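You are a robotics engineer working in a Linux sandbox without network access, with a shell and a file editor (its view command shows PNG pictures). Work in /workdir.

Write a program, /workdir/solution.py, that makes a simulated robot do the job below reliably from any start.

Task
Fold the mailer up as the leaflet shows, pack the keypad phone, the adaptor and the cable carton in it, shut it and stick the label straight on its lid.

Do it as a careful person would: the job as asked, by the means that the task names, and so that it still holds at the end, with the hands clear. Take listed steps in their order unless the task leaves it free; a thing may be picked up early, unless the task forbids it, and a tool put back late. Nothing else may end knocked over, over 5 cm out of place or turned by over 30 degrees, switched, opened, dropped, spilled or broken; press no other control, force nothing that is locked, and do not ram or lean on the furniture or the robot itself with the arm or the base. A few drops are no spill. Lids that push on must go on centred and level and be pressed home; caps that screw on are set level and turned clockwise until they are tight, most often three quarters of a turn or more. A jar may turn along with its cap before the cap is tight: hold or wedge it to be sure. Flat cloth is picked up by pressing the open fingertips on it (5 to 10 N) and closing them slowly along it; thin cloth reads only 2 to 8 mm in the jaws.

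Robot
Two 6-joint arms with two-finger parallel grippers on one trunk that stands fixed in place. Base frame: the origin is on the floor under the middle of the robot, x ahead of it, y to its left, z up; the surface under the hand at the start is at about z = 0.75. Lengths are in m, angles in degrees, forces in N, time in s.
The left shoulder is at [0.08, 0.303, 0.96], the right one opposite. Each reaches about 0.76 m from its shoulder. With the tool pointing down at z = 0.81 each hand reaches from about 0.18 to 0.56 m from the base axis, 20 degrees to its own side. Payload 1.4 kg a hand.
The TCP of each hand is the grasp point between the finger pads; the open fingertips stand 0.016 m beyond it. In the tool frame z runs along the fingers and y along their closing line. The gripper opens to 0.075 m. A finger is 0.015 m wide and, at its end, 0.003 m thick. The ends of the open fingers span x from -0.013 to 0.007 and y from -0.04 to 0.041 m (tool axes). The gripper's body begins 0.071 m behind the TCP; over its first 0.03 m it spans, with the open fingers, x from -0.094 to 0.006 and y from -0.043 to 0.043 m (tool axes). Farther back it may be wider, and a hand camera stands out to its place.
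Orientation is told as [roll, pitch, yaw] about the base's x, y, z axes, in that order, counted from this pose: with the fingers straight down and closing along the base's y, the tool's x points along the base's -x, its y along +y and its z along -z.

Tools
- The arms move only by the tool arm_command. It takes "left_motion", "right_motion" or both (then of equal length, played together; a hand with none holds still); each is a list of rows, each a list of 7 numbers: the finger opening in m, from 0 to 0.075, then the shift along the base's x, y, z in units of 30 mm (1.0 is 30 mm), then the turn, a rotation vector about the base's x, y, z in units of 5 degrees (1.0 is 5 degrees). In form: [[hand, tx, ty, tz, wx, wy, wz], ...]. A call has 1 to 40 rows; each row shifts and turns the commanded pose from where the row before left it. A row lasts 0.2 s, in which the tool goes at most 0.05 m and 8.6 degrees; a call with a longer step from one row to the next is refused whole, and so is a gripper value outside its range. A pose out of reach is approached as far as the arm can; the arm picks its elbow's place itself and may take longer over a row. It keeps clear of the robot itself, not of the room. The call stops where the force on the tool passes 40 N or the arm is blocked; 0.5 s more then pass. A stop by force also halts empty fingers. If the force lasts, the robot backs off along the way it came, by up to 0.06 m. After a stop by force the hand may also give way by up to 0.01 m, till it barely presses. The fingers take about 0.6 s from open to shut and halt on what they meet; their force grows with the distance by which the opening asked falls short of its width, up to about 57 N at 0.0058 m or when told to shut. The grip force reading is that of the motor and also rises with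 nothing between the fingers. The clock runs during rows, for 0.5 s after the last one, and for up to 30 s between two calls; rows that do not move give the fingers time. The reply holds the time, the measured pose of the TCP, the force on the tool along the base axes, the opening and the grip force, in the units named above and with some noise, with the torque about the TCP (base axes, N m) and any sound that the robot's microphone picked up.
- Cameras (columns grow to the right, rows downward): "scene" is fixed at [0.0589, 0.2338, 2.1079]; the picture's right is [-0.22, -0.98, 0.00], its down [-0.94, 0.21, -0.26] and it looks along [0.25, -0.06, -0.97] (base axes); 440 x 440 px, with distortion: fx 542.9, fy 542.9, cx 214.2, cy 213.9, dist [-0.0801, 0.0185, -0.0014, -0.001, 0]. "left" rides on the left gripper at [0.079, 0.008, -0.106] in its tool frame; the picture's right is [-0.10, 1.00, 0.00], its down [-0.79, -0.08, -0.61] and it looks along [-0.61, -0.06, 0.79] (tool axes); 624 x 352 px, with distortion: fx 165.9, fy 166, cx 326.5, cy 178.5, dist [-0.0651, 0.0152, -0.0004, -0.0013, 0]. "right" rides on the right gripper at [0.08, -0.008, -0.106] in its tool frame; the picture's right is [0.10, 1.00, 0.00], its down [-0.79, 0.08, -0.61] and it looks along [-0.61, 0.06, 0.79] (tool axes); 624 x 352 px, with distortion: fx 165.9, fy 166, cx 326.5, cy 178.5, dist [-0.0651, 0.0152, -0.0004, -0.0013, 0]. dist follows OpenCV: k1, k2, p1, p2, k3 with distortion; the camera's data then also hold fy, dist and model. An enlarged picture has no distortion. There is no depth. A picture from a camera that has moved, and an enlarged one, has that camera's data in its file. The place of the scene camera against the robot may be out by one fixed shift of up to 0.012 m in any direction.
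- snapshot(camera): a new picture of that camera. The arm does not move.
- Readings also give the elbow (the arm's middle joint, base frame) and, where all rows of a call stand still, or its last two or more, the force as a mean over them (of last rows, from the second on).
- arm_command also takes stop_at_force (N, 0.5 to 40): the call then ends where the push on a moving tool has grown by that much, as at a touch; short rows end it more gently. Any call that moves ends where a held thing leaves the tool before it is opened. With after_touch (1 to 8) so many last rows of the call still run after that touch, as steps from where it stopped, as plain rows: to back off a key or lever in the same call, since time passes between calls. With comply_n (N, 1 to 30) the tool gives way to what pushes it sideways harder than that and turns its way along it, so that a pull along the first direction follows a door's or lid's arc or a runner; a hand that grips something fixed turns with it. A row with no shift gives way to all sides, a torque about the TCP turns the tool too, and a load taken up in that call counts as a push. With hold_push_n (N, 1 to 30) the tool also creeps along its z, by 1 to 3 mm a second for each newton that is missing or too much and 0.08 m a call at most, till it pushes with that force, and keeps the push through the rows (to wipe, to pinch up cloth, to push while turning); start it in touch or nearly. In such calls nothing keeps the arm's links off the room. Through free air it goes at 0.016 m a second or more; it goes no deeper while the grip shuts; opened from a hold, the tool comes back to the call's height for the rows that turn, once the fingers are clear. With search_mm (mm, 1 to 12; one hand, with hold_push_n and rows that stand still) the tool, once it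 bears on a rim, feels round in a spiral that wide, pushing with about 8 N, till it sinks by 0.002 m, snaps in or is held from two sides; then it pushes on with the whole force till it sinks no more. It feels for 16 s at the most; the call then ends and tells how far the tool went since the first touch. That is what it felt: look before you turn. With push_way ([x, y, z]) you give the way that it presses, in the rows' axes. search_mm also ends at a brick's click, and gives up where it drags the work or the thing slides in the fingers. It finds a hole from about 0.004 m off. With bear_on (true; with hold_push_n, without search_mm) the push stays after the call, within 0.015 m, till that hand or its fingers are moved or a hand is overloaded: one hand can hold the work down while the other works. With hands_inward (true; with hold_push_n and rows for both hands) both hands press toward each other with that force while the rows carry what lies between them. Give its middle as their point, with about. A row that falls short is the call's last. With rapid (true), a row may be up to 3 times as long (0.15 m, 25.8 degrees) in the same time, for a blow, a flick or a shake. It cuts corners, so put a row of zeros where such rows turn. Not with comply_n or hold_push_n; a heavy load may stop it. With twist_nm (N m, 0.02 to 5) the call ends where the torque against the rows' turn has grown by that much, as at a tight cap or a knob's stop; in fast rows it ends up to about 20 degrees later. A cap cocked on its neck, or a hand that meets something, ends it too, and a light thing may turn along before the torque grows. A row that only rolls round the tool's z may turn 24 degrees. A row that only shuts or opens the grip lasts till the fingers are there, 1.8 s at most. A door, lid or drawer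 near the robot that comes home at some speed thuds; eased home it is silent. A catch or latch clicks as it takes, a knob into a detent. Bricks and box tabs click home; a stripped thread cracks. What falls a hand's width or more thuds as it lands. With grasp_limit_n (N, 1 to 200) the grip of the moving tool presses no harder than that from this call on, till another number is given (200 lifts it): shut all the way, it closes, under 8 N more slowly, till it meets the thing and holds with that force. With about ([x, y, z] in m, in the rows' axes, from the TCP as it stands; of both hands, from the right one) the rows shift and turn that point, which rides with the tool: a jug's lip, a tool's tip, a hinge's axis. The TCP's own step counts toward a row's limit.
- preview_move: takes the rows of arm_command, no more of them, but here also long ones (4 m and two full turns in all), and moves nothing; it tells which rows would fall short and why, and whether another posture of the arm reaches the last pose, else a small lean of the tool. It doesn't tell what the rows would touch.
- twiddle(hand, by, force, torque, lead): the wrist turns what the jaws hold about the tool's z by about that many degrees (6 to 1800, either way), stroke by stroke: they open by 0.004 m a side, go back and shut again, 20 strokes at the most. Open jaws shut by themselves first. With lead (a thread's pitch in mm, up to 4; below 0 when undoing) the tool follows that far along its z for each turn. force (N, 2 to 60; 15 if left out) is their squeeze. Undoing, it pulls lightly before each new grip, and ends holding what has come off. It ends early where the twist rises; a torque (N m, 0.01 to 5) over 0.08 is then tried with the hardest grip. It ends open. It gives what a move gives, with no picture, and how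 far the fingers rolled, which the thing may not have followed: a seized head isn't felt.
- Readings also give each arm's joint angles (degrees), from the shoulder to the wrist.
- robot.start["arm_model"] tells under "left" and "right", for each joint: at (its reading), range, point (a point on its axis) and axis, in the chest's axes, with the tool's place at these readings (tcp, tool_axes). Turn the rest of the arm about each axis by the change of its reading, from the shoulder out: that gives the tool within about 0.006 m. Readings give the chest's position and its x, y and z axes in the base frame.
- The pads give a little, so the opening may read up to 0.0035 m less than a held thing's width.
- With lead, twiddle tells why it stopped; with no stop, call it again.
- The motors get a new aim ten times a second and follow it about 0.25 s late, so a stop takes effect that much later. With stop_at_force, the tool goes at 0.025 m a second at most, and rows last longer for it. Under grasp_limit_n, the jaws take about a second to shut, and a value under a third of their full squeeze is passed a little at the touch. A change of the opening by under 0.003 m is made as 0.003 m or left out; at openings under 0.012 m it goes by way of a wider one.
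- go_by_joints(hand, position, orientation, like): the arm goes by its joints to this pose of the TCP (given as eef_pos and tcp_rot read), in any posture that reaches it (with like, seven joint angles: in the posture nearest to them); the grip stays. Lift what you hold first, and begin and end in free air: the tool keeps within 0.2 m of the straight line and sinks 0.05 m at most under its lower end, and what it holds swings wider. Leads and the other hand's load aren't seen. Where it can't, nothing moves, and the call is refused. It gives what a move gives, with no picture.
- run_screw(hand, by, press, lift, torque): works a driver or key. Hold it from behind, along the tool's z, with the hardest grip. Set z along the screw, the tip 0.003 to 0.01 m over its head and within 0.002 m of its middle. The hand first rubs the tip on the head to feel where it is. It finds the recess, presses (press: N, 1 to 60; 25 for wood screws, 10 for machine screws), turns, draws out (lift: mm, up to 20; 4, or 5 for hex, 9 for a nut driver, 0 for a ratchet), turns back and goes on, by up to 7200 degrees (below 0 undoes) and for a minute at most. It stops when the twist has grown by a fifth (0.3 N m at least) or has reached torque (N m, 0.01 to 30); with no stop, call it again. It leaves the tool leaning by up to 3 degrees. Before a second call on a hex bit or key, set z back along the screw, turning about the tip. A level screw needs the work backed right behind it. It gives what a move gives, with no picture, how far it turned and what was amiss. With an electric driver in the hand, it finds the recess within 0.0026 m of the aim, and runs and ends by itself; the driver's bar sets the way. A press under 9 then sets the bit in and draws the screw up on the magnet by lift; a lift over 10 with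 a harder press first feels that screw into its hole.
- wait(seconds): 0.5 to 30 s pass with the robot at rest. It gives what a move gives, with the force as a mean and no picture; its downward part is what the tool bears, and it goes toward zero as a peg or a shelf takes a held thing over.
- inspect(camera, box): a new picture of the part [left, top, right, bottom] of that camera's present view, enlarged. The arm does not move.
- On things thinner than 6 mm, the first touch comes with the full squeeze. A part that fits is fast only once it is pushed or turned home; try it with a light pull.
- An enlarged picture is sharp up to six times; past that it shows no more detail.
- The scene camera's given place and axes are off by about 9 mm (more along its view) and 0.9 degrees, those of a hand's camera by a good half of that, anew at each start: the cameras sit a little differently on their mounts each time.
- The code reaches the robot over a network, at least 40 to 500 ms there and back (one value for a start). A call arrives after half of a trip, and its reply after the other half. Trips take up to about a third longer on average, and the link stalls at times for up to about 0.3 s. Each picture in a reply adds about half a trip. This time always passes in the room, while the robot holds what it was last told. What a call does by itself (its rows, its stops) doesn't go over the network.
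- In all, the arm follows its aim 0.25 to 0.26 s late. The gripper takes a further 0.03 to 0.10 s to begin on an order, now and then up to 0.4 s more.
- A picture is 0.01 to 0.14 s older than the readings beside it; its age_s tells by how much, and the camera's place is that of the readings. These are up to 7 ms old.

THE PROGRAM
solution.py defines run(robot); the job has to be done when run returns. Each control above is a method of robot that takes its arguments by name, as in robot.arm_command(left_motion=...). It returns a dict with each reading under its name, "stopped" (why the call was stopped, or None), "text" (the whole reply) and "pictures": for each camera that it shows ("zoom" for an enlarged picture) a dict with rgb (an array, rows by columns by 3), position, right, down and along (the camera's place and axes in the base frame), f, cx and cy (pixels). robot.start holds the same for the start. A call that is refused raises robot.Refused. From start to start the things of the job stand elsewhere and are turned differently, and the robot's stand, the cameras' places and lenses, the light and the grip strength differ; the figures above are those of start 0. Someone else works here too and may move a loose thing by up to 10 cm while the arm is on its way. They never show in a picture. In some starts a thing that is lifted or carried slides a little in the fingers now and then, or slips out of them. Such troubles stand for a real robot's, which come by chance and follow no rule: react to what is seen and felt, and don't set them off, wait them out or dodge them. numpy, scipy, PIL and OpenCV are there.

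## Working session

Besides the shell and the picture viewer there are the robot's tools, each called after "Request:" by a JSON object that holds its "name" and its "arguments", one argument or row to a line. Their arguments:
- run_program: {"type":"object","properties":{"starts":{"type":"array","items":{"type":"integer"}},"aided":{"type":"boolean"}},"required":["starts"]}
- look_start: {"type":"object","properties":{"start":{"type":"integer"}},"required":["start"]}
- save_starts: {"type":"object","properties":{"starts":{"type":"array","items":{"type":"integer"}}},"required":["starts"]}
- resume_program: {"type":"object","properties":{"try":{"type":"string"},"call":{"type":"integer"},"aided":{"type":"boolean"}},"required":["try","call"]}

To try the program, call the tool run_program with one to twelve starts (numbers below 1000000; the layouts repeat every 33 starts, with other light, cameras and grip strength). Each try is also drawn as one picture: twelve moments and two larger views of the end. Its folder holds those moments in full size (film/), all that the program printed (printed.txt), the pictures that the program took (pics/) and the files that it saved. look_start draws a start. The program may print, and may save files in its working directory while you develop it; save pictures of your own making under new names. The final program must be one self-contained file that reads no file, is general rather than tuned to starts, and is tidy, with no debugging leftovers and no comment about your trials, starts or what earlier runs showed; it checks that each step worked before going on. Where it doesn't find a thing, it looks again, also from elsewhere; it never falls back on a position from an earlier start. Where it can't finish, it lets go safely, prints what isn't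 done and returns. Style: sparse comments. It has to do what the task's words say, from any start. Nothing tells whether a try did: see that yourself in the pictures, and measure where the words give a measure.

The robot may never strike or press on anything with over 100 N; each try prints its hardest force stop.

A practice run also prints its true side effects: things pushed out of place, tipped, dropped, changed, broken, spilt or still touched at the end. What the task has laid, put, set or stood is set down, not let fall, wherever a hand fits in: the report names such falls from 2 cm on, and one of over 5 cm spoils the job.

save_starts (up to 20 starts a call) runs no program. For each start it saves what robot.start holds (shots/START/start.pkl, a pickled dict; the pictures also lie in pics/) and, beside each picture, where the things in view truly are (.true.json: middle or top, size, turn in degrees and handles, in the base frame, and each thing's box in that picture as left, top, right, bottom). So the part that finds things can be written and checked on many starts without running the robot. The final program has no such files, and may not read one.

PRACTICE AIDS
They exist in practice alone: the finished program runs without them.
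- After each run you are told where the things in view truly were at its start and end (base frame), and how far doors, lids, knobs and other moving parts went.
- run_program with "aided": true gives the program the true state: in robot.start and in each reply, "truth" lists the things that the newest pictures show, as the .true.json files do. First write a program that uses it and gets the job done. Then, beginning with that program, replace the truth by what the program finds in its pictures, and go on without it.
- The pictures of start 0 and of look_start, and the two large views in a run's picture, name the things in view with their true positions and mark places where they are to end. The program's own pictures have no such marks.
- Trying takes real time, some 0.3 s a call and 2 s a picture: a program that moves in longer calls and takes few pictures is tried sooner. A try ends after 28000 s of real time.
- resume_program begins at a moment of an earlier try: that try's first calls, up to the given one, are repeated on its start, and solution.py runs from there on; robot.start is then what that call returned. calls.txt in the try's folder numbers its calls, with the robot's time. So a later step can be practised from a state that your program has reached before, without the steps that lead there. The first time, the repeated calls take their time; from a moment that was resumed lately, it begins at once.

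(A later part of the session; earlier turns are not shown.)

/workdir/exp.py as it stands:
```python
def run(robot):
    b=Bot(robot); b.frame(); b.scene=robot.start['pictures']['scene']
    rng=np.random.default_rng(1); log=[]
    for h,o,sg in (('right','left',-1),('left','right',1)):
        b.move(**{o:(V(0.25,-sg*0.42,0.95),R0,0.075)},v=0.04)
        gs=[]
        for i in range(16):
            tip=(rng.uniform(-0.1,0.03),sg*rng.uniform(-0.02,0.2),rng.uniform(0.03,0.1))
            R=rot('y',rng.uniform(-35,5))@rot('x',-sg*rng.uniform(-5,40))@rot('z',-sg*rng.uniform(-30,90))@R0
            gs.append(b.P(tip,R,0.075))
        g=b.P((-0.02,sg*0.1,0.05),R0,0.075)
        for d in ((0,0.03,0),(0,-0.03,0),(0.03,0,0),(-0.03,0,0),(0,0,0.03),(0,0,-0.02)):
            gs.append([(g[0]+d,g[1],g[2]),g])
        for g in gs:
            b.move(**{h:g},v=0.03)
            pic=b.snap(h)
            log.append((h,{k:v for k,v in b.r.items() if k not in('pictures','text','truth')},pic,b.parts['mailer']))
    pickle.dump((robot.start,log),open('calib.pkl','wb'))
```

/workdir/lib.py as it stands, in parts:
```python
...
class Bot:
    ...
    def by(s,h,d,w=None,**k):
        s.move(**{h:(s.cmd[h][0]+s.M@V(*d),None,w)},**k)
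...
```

```bash
cd /workdir
mkdir -p src; cat > src/a_core.py <<'E'
"""Folds a roll-end mailer, packs three things in it, shuts it and labels it.

Lengths are in metres and angles in degrees. The mailer's frame has its origin on the bench under
the middle of the floor panel, u towards the lid, v to the left and z up.
"""
import cv2
import numpy as np
from scipy.ndimage import map_coordinates
from scipy.optimize import least_squares
from scipy.spatial.transform import Rotation

BENCH = 0.75
HANDS = ("left", "right")
SIDE = {"left": 1, "right": -1}
OTHER = {"left": "right", "right": "left"}
DOWN = np.diag([-1.0, 1.0, -1.0])
OPEN = 0.075
TIP = 0.016


class Trouble(Exception):
    """A step could not be finished."""


def vec(*a):
    return np.array(a, float)


def unit(a):
    return a / np.linalg.norm(a)


def cross(a, b):
    return vec(a[1] * b[2] - a[2] * b[1], a[2] * b[0] - a[0] * b[2], a[0] * b[1] - a[1] * b[0])


def expm(w):
    return cv2.Rodrigues(np.asarray(w, float))[0]


def logm(R):
    return Rotation.from_matrix(R).as_rotvec()


def rx(a):
    return expm((np.radians(a), 0, 0))


def ry(a):
    return expm((0, np.radians(a), 0))


def rz(a):
    return expm((0, 0, np.radians(a)))


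def sin(a):
    return np.sin(np.radians(a))


def cos(a):
    return np.cos(np.radians(a))


def wrap(a, period=360):
    return (a + period / 2) % period - period / 2


class Pose:
    """A place and orientation of the TCP, with the finger opening."""

    def __init__(self, p, R, w):
        self.p, self.R, self.w = p, R, w

    def point(self, x=0.0, y=0.0, z=TIP):
        return self.p + self.R @ vec(x, y, z)

    def shifted(self, d, w=None):
        return Pose(self.p + d, self.R, self.w if w is None else w)

    def opened(self, w):
        return Pose(self.p, self.R, w)

    def towards(self, other, s):
        turn = expm(s * logm(other.R @ self.R.T))
        return Pose(self.p + s * (other.p - self.p), turn @ self.R, self.w + s * (other.w - self.w))


class Frame:
    """A place and heading on the bench."""

    def __init__(self, x, y, yaw):
        self.o, self.yaw, self.R = vec(x, y, BENCH), yaw, rz(yaw)

    def out(self, p):
        return np.asarray(p, float) @ self.R.T + self.o

    def into(self, p):
        return (np.asarray(p, float) - self.o) @ self.R

    def pose(self, p, turn, w, point=(0, 0, TIP)):
        """The pose, turned so from pointing down, that puts this point of the tool at p."""
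        R = self.R @ turn @ DOWN
        return Pose(self.out(p) - R @ vec(*point), R, w)


class Arm:
    """Kinematics of one arm, and a linear model of how far it truly lies from its readings."""

    JOINTS = [0, 1, 3, 4, 5, 6]
    # joint zeros, sag, shift and tilt of the mount, link lengths, then the camera's shift and turn
    MEAN = vec(*[0] * 6, 0.0005, 0.002, 0.007, 0.008, *[0] * 13)
    SPREAD = vec(*[0.012] * 3, *[0.04] * 3, 0.001, 0.002, 0.005, 0.01, *[0.004] * 3, 0.004, 0.004,
                 0.002, 0.002, *[0.004] * 3, *[0.006] * 3)

    def __init__(self, name, start):
        model = start["arm_model"][name]
        chest = vec(*start["chest position"])
        self.name = name
        self.zero = np.radians(model["at"])[self.JOINTS]
        self.limits = np.radians(model["range"])[self.JOINTS]
        self.points = np.array(model["point"])[self.JOINTS] + chest
        self.axes = np.array([unit(vec(*model["axis"][j])) for j in self.JOINTS])
        self.tcp = vec(*model["tcp"]) + chest
        self.tool = Rotation.from_matrix(np.array(model["tool_axes"]).T).as_matrix()
        self.errors = self.MEAN.copy()
        self.read(start)
        self.command = self.reading
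        self.aim = self.actual

    def read(self, reply):
        n = self.name
        R = Rotation.from_euler("xyz", reply[n + "_tcp_rot"], degrees=True).as_matrix() @ DOWN
        self.reading = Pose(vec(*reply[n + "_eef_pos"]), R, float(np.clip(reply[n + "_width"], 0, OPEN)))
        self.q = np.radians(reply[n + "_joint angles"])[self.JOINTS]
        self.force = vec(*reply[n + "_contact_force"])

    def forward(self, q):
        R, t, axes, points = np.eye(3), np.zeros(3), [], []
        for axis, point, angle in zip(self.axes, self.points, q - self.zero):
            axes.append(R @ axis)
            points.append(R @ point + t)
            turn = expm(axis * angle)
            t = t + R @ (point - turn @ point)
            R = R @ turn
        p, axes, points = R @ self.tcp + t, np.array(axes), np.array(points)
        return p, R @ self.tool, np.vstack([np.cross(axes, p - points).T, axes.T]), points

    def inverse(self, pose, q):
        """Joint angles for a pose, and how far they miss it."""
        for _ in range(30):
            p, R, J, _ = self.forward(q)
            e = np.r_[pose.p - p, 0.2 * logm(pose.R @ R.T)]
            if np.linalg.norm(e) < 2e-4:
                break
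            J[3:] *= 0.2
            step = J.T @ np.linalg.solve(J @ J.T + 1e-5 * np.eye(6), e)
            q = q + step / max(1.0, abs(step).max() / 0.4)
            q = np.clip(q, self.limits[:, 0] + 0.04, self.limits[:, 1] - 0.04)
            q[2] = max(q[2], 0.6)
        return q, np.linalg.norm(e)

    def error_terms(self, q):
        """The TCP's shift and turn for one unit of each of the arm's own errors."""
        p, R, J, pts = self.forward(q)
        masses = [(pts[1:3].mean(0), 1.2, 1), (pts[2:4].mean(0), 1.0, 2), (pts[3], 0.8, 3),
                  (p + R @ vec(-0.04, 0, -0.1), 0.7, 5)]
        load = [sum(cross(c - pts[j], (0, 0, -9.8 * m)) @ J[3:, j] for c, m, last in masses if last >= j)
                for j in range(1, 5)]
        shifts = [np.r_[d, 0, 0, 0] for d in np.eye(3)]
        tilts = [np.r_[cross(a, p - pts[0]), a] for a in np.eye(3)[:2]]
        links = [np.r_[unit(pts[j + 1] - pts[j]), 0, 0, 0] for j in (1, 2)]
        return np.column_stack([J, J[:, 1:5] * load, *shifts, *tilts, *links])

    def corrected(self, pose, q, sign=1):
        e = sign * self.error_terms(q) @ self.errors[:-6]
        return Pose(pose.p + e[:3], expm(e[3:]) @ pose.R, pose.w)

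    @property
    def actual(self):
        return self.corrected(self.reading, self.q)

    def reaches(self, *poses):
        q = self.q
        for pose in poses:
            q, miss = self.inverse(pose, q)
            if miss > 0.002:
                return False
        return True


class Rig:
    """Moves the two arms along paths that are given in true coordinates."""

    def __init__(self, robot):
        self.robot = robot
        self.arm = {h: Arm(h, robot.start) for h in HANDS}
        self.reply = robot.start

    def call(self, **arguments):
        self.reply = self.robot.arm_command(**arguments)
        for arm in self.arm.values():
            arm.read(self.reply)
        return self.reply["stopped"]

    def move(self, step=0.02, turn=6.0, rest=0, **paths):
        """Goes through the poses given for each hand; says whether it got to the end."""
        paths = {h: list(p) if isinstance(p, (list, tuple)) else [p] for h, p in paths.items()}
        ways = {h: [self.arm[h].aim] for h in paths}
        for k in range(max(map(len, paths.values()))):
            legs = {h: (ways[h][-1], p[min(k, len(p) - 1)]) for h, p in paths.items()}
            n = int(np.ceil(max(max(np.linalg.norm(b.p - a.p) / step, abs(b.w - a.w) / max(step, 0.006),
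                                    np.degrees(np.linalg.norm(logm(b.R @ a.R.T))) / turn, 1)
                                for a, b in legs.values())))
            for h, (a, b) in legs.items():
                ways[h] += [a.towards(b, (i + 1) / n) for i in range(n)]
        rows = {h: self.rows(self.arm[h], way[1:] + way[-1:] * rest) for h, way in ways.items()}
        for i in range(0, len(next(iter(rows.values()))), 40):
            if self.call(**{h + "_motion": r[i:i + 40] for h, r in rows.items()}):
                for h in paths:
                    arm = self.arm[h]
                    arm.command = arm.reading.opened(rows[h][i][0])
                    arm.aim = arm.actual.opened(rows[h][i][0])
                return False
        return True

    @staticmethod
    def rows(arm, way):
        q, rows = arm.q, []
        for pose in way:
            q, _ = arm.inverse(pose, q)
            goal = arm.corrected(pose, q, -1)
            q, miss = arm.inverse(goal, q)
            p, R = arm.forward(q)[:2] if miss > 0.002 else (goal.p, goal.R)
            shift, turn = p - arm.command.p, logm(R @ arm.command.R.T)
            s = 1 / max(1.0, np.linalg.norm(shift) / 0.049, np.linalg.norm(turn) / np.radians(8.5))
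            w = float(np.clip(pose.w, 0, OPEN))
            rows.append([w, *(s * shift / 0.03).tolist(), *(s * np.degrees(turn) / 5).tolist()])
            arm.command = Pose(arm.command.p + s * shift, expm(s * turn) @ arm.command.R, w)
        arm.aim = way[-1]
        return rows

    def settle(self, tries=3, within=0.0015, **goals):
        """Takes up what the soft joints fall short of these poses by."""
        for _ in range(tries):
            fixes = {}
            for h, goal in goals.items():
                arm = self.arm[h]
                miss = goal.p - arm.actual.p
                if np.linalg.norm(miss) > within:
                    fixes[h] = arm.aim.shifted(0.8 * np.clip(miss, -0.008, 0.008))
            if not fixes:
                return
            self.move(**fixes)

    def nudge(self, hand, shift, step=0.01, w=None):
        return self.move(step, **{hand: self.arm[hand].aim.shifted(vec(*shift), w)})
E
cat > tools/tips.py <<'E'
import pickle,cv2,numpy as np
ims=[]
for i in (0,1,6,15):
    s=pickle.load(open(f'/workdir/shots/{i}/start.pkl','rb'))
    ims.append(np.hstack([cv2.resize(s['pictures'][h]['rgb'][135:215,255:400,::-1],None,fx=4,fy=4,interpolation=cv2.INTER_CUBIC) for h in ('left','right')]))
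    print([(s['pictures'][h]['f'],s['pictures'][h]['cx'],s['pictures'][h]['cy'],s['pictures'][h]['rgb'].shape) for h in ('left','right','scene')])
cv2.imwrite('/workdir/view/a.png',np.vstack(ims[:2]))
import json
for i in range(33):
    s=pickle.load(open(f'/workdir/shots/{i}/start.pkl','rb')); c=s['pictures']['scene']
    d={}
    for k in ['scene','left','right']:
        for t in json.load(open(f'/workdir/shots/{i}/pics/000_{k}.true.json'))['things']: d[t['name']]=t
    print(i,np.round(c['position'],2),c['f'],d.get('green lead',{}).get('centre'),s['left_eef_pos'],s['right_eef_pos'])
E
python3 tools/tips.py
```

```text
[(165.9, 326.5, 178.5, (352, 624, 3)), (165.9, 326.5, 178.5, (352, 624, 3)), (542.9, 214.2, 213.9, (440, 440, 3))]
[(165.9, 326.5, 178.5, (352, 624, 3)), (165.9, 326.5, 178.5, (352, 624, 3)), (416.1, 214.2, 213.9, (440, 440, 3))]
[(165.9, 326.5, 178.5, (352, 624, 3)), (165.9, 326.5, 178.5, (352, 624, 3)), (549.2, 214.2, 213.9, (440, 440, 3))]
[(165.9, 326.5, 178.5, (352, 624, 3)), (165.9, 326.5, 178.5, (352, 624, 3)), (371.6, 214.2, 213.9, (440, 440, 3))]
0 [0.06 0.23 2.11] 542.9 [0.353, 0.551, 0.752] [0.292, 0.3368, 0.9645] [0.2717, -0.0161, 0.9663]
1 [0.16 0.22 1.8 ] 416.1 [0.353, 0.451, 0.752] [0.2306, 0.4963, 1.0181] [0.3222, -0.0863, 0.9657]
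2 [ 0.34 -0.32  1.79] 377.4 None [0.2699, 0.4535, 1.0161] [0.3115, -0.1175, 0.9659]
3 [0.31 0.11 1.86] 315.3 [0.403, 0.401, 0.752] [0.2403, 0.4893, 1.0029] [0.2801, -0.4332, 0.9986]
4 [0.09 0.01 2.12] 474.9 [0.303, 0.401, 0.752] [0.2541, 0.4755, 0.9861] [0.3158, -0.1072, 0.9652]
5 [ 0.2  -0.03  1.77] 336.9 None [0.3059, 0.2515, 0.9656] [0.2735, -0.0273, 0.9659]
6 [ 0.15 -0.19  2.08] 549.2 None [0.3414, 0.2019, 0.9655] [0.3225, -0.0908, 0.9654]
7 [0.17 0.09 1.76] 378.5 None [0.2426, 0.3124, 1.0223] [0.272, 0.0222, 0.9656]
8 [ 0.26 -0.07  1.77] 367.8 None [0.3397, 0.2016, 0.9647] [0.2649, -0.0687, 0.9654]
9 [ 0.15 -0.04  2.12] 549.2 None [0.342, 0.1941, 0.9651] [0.3214, -0.0863, 0.9656]
10 [ 0.29 -0.19  1.8 ] 353.4 [0.403, 0.351, 0.752] [0.3007, 0.1429, 1.0251] [0.2559, -0.4693, 0.9639]
11 [ 0.25 -0.15  1.78] 332.4 None [0.3211, 0.2324, 1.0239] [0.271, -0.0183, 0.966]
12 [0.11 0.25 2.13] 533.0 [0.403, 0.401, 0.752] [0.253, 0.4747, 0.9646] [0.322, -0.0917, 0.9658]
13 [ 0.01 -0.22  2.09] 549.2 [0.353, 0.451, 0.752] [0.3378, 0.2032, 0.9661] [0.2871, -0.4216, 0.9618]
14 [0.25 0.09 1.76] 460.6 [0.353, 0.551, 0.752] [0.3092, 0.3775, 0.965] [0.2709, 0.0065, 0.9665]
15 [ 0.33 -0.    1.75] 371.6 None [0.2912, 0.2661, 1.0127] [0.274, -0.0108, 0.9654]
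16 [0.23 0.08 1.78] 443.2 [0.403, 0.451, 0.752] [0.2362, 0.4907, 0.9635] [0.2577, -0.088, 1.0005]
17 [0.24 0.32 1.78] 362.8 [0.453, 0.501, 0.752] [0.267, 0.581, 0.9589] [0.267, -0.0519, 0.9657]
18 [ 0.3  -0.21  1.85] 357.3 [0.403, 0.351, 0.752] [0.2684, 0.4579, 0.9999] [0.3497, -0.1871, 0.9658]
19 [0.17 0.11 2.11] 514.7 [0.353, 0.351, 0.752] [0.3233, 0.0914, 0.9652] [0.2447, -0.4839, 0.9645]
20 [0.24 0.09 1.85] 344.4 [0.453, 0.501, 0.752] [0.2209, 0.5071, 0.964] [0.2928, -0.4119, 0.989]
21 [0.17 0.01 1.79] 314.0 [0.353, 0.351, 0.752] [0.2672, 0.4622, 1.0038] [0.3125, -0.1306, 0.9704]
22 [0.3  0.23 1.75] 414.3 None [0.287, 0.1732, 1.0212] [0.3228, -0.0889, 0.9655]
23 [ 0.23 -0.    1.79] 368.6 None [0.3682, 0.2318, 0.9647] [0.2675, -0.0619, 1.0095]
24 [ 0.2  -0.03  1.76] 458.7 None [0.3072, 0.251, 1.0225] [0.2721, -0.0279, 0.9653]
25 [ 0.17 -0.08  1.73] 364.4 None [0.3081, 0.1247, 0.9657] [0.2543, -0.0955, 1.0133]
26 [0.23 0.01 1.8 ] 323.9 [0.303, 0.451, 0.752] [0.2375, 0.4963, 1.0132] [0.3135, -0.1109, 0.9656]
27 [-0.02 -0.13  2.09] 549.2 None [0.3459, 0.2325, 0.9997] [0.3206, -0.0971, 0.9657]
28 [0.35 0.   1.77] 355.8 None [0.3, 0.2583, 0.9653] [0.2699, -0.045, 0.9652]
29 [0.14 0.07 1.78] 406.9 None [0.2853, 0.2709, 1.0115] [0.2728, -0.0295, 0.9654]
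30 [0.1  0.05 2.08] 549.2 [0.403, 0.401, 0.752] [0.3364, 0.2096, 0.9653] [0.2581, -0.0926, 1.0187]
31 [0.23 0.24 1.76] 372.6 None [0.2909, 0.2649, 0.9913] [0.2733, -0.0095, 0.9661]
32 [0.32 0.21 1.82] 338.1 [0.403, 0.551, 0.752] [0.1929, 0.5286, 0.9645] [0.2721, -0.0127, 0.9662]
```

```bash
cd /workdir; ls; cat src/a_core.py
```

```text
exp.py
lib.py
pics
runs
shots
solution.py
src
start0
tools
view
"""Folds a roll-end mailer, packs three things in it, shuts it and labels it.

Lengths are in metres and angles in degrees. The mailer's frame has its origin on the bench under
the middle of the floor panel, u towards the lid, v to the left and z up.
"""
import cv2
import numpy as np
from scipy.ndimage import map_coordinates
from scipy.optimize import least_squares
from scipy.spatial.transform import Rotation

BENCH = 0.75
HANDS = ("left", "right")
SIDE = {"left": 1, "right": -1}
OTHER = {"left": "right", "right": "left"}
DOWN = np.diag([-1.0, 1.0, -1.0])
OPEN = 0.075
TIP = 0.016


class Trouble(Exception):
    """A step could not be finished."""


def vec(*a):
    return np.array(a, float)


def unit(a):
    return a / np.linalg.norm(a)


def cross(a, b):
    return vec(a[1] * b[2] - a[2] * b[1], a[2] * b[0] - a[0] * b[2], a[0] * b[1] - a[1] * b[0])


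def expm(w):
    return cv2.Rodrigues(np.asarray(w, float))[0]


def logm(R):
    return Rotation.from_matrix(R).as_rotvec()


def rx(a):
    return expm((np.radians(a), 0, 0))


def ry(a):
    return expm((0, np.radians(a), 0))


def rz(a):
    return expm((0, 0, np.radians(a)))


def sin(a):
    return np.sin(np.radians(a))


def cos(a):
    return np.cos(np.radians(a))


def wrap(a, period=360):
    return (a + period / 2) % period - period / 2


class Pose:
    """A place and orientation of the TCP, with the finger opening."""

    def __init__(self, p, R, w):
        self.p, self.R, self.w = p, R, w

    def point(self, x=0.0, y=0.0, z=TIP):
        return self.p + self.R @ vec(x, y, z)

    def shifted(self, d, w=None):
        return Pose(self.p + d, self.R, self.w if w is None else w)

    def opened(self, w):
        return Pose(self.p, self.R, w)

    def towards(self, other, s):
        turn = expm(s * logm(other.R @ self.R.T))
        return Pose(self.p + s * (other.p - self.p), turn @ self.R, self.w + s * (other.w - self.w))


class Frame:
    """A place and heading on the bench."""

    def __init__(self, x, y, yaw):
        self.o, self.yaw, self.R = vec(x, y, BENCH), yaw, rz(yaw)

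    def out(self, p):
        return np.asarray(p, float) @ self.R.T + self.o

    def into(self, p):
        return (np.asarray(p, float) - self.o) @ self.R

    def pose(self, p, turn, w, point=(0, 0, TIP)):
        """The pose, turned so from pointing down, that puts this point of the tool at p."""
        R = self.R @ turn @ DOWN
        return Pose(self.out(p) - R @ vec(*point), R, w)


class Arm:
    """Kinematics of one arm, and a linear model of how far it truly lies from its readings."""

    JOINTS = [0, 1, 3, 4, 5, 6]
    # joint zeros, sag, shift and tilt of the mount, link lengths, then the camera's shift and turn
    MEAN = vec(*[0] * 6, 0.0005, 0.002, 0.007, 0.008, *[0] * 13)
    SPREAD = vec(*[0.012] * 3, *[0.04] * 3, 0.001, 0.002, 0.005, 0.01, *[0.004] * 3, 0.004, 0.004,
                 0.002, 0.002, *[0.004] * 3, *[0.006] * 3)

    def __init__(self, name, start):
        model = start["arm_model"][name]
        chest = vec(*start["chest position"])
        self.name = name
        self.zero = np.radians(model["at"])[self.JOINTS]
        self.limits = np.radians(model["range"])[self.JOINTS]
        self.points = np.array(model["point"])[self.JOINTS] + chest
        self.axes = np.array([unit(vec(*model["axis"][j])) for j in self.JOINTS])
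        self.tcp = vec(*model["tcp"]) + chest
        self.tool = Rotation.from_matrix(np.array(model["tool_axes"]).T).as_matrix()
        self.errors = self.MEAN.copy()
        self.read(start)
        self.command = self.reading
        self.aim = self.actual

    def read(self, reply):
        n = self.name
        R = Rotation.from_euler("xyz", reply[n + "_tcp_rot"], degrees=True).as_matrix() @ DOWN
        self.reading = Pose(vec(*reply[n + "_eef_pos"]), R, float(np.clip(reply[n + "_width"], 0, OPEN)))
        self.q = np.radians(reply[n + "_joint angles"])[self.JOINTS]
        self.force = vec(*reply[n + "_contact_force"])

    def forward(self, q):
        R, t, axes, points = np.eye(3), np.zeros(3), [], []
        for axis, point, angle in zip(self.axes, self.points, q - self.zero):
            axes.append(R @ axis)
            points.append(R @ point + t)
            turn = expm(axis * angle)
            t = t + R @ (point - turn @ point)
            R = R @ turn
        p, axes, points = R @ self.tcp + t, np.array(axes), np.array(points)
        return p, R @ self.tool, np.vstack([np.cross(axes, p - points).T, axes.T]), points

    def inverse(self, pose, q):
        """Joint angles for a pose, and how far they miss it."""
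        for _ in range(30):
            p, R, J, _ = self.forward(q)
            e = np.r_[pose.p - p, 0.2 * logm(pose.R @ R.T)]
            if np.linalg.norm(e) < 2e-4:
                break
            J[3:] *= 0.2
            step = J.T @ np.linalg.solve(J @ J.T + 1e-5 * np.eye(6), e)
            q = q + step / max(1.0, abs(step).max() / 0.4)
            q = np.clip(q, self.limits[:, 0] + 0.04, self.limits[:, 1] - 0.04)
            q[2] = max(q[2], 0.6)
        return q, np.linalg.norm(e)

    def error_terms(self, q):
        """The TCP's shift and turn for one unit of each of the arm's own errors."""
        p, R, J, pts = self.forward(q)
        masses = [(pts[1:3].mean(0), 1.2, 1), (pts[2:4].mean(0), 1.0, 2), (pts[3], 0.8, 3),
                  (p + R @ vec(-0.04, 0, -0.1), 0.7, 5)]
        load = [sum(cross(c - pts[j], (0, 0, -9.8 * m)) @ J[3:, j] for c, m, last in masses if last >= j)
                for j in range(1, 5)]
        shifts = [np.r_[d, 0, 0, 0] for d in np.eye(3)]
        tilts = [np.r_[cross(a, p - pts[0]), a] for a in np.eye(3)[:2]]
        links = [np.r_[unit(pts[j + 1] - pts[j]), 0, 0, 0] for j in (1, 2)]
        return np.column_stack([J, J[:, 1:5] * load, *shifts, *tilts, *links])

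    def corrected(self, pose, q, sign=1):
        e = sign * self.error_terms(q) @ self.errors[:-6]
        return Pose(pose.p + e[:3], expm(e[3:]) @ pose.R, pose.w)

    @property
    def actual(self):
        return self.corrected(self.reading, self.q)

    def reaches(self, *poses):
        q = self.q
        for pose in poses:
            q, miss = self.inverse(pose, q)
            if miss > 0.002:
                return False
        return True


class Rig:
    """Moves the two arms along paths that are given in true coordinates."""

    def __init__(self, robot):
        self.robot = robot
        self.arm = {h: Arm(h, robot.start) for h in HANDS}
        self.reply = robot.start

    def call(self, **arguments):
        self.reply = self.robot.arm_command(**arguments)
        for arm in self.arm.values():
            arm.read(self.reply)
        return self.reply["stopped"]

    def move(self, step=0.02, turn=6.0, rest=0, **paths):
        """Goes through the poses given for each hand; says whether it got to the end."""
        paths = {h: list(p) if isinstance(p, (list, tuple)) else [p] for h, p in paths.items()}
        ways = {h: [self.arm[h].aim] for h in paths}
        for k in range(max(map(len, paths.values()))):
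            legs = {h: (ways[h][-1], p[min(k, len(p) - 1)]) for h, p in paths.items()}
            n = int(np.ceil(max(max(np.linalg.norm(b.p - a.p) / step, abs(b.w - a.w) / max(step, 0.006),
                                    np.degrees(np.linalg.norm(logm(b.R @ a.R.T))) / turn, 1)
                                for a, b in legs.values())))
            for h, (a, b) in legs.items():
                ways[h] += [a.towards(b, (i + 1) / n) for i in range(n)]
        rows = {h: self.rows(self.arm[h], way[1:] + way[-1:] * rest) for h, way in ways.items()}
        for i in range(0, len(next(iter(rows.values()))), 40):
            if self.call(**{h + "_motion": r[i:i + 40] for h, r in rows.items()}):
                for h in paths:
                    arm = self.arm[h]
                    arm.command = arm.reading.opened(rows[h][i][0])
                    arm.aim = arm.actual.opened(rows[h][i][0])
                return False
        return True

    @staticmethod
    def rows(arm, way):
        q, rows = arm.q, []
        for pose in way:
            q, _ = arm.inverse(pose, q)
            goal = arm.corrected(pose, q, -1)
            q, miss = arm.inverse(goal, q)
            p, R = arm.forward(q)[:2] if miss > 0.002 else (goal.p, goal.R)
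            shift, turn = p - arm.command.p, logm(R @ arm.command.R.T)
            s = 1 / max(1.0, np.linalg.norm(shift) / 0.049, np.linalg.norm(turn) / np.radians(8.5))
            w = float(np.clip(pose.w, 0, OPEN))
            rows.append([w, *(s * shift / 0.03).tolist(), *(s * np.degrees(turn) / 5).tolist()])
            arm.command = Pose(arm.command.p + s * shift, expm(s * turn) @ arm.command.R, w)
        arm.aim = way[-1]
        return rows

    def settle(self, tries=3, within=0.0015, **goals):
        """Takes up what the soft joints fall short of these poses by."""
        for _ in range(tries):
            fixes = {}
            for h, goal in goals.items():
                arm = self.arm[h]
                miss = goal.p - arm.actual.p
                if np.linalg.norm(miss) > within:
                    fixes[h] = arm.aim.shifted(0.8 * np.clip(miss, -0.008, 0.008))
            if not fixes:
                return
            self.move(**fixes)

    def nudge(self, hand, shift, step=0.01, w=None):
        return self.move(step, **{hand: self.arm[hand].aim.shifted(vec(*shift), w)})
```

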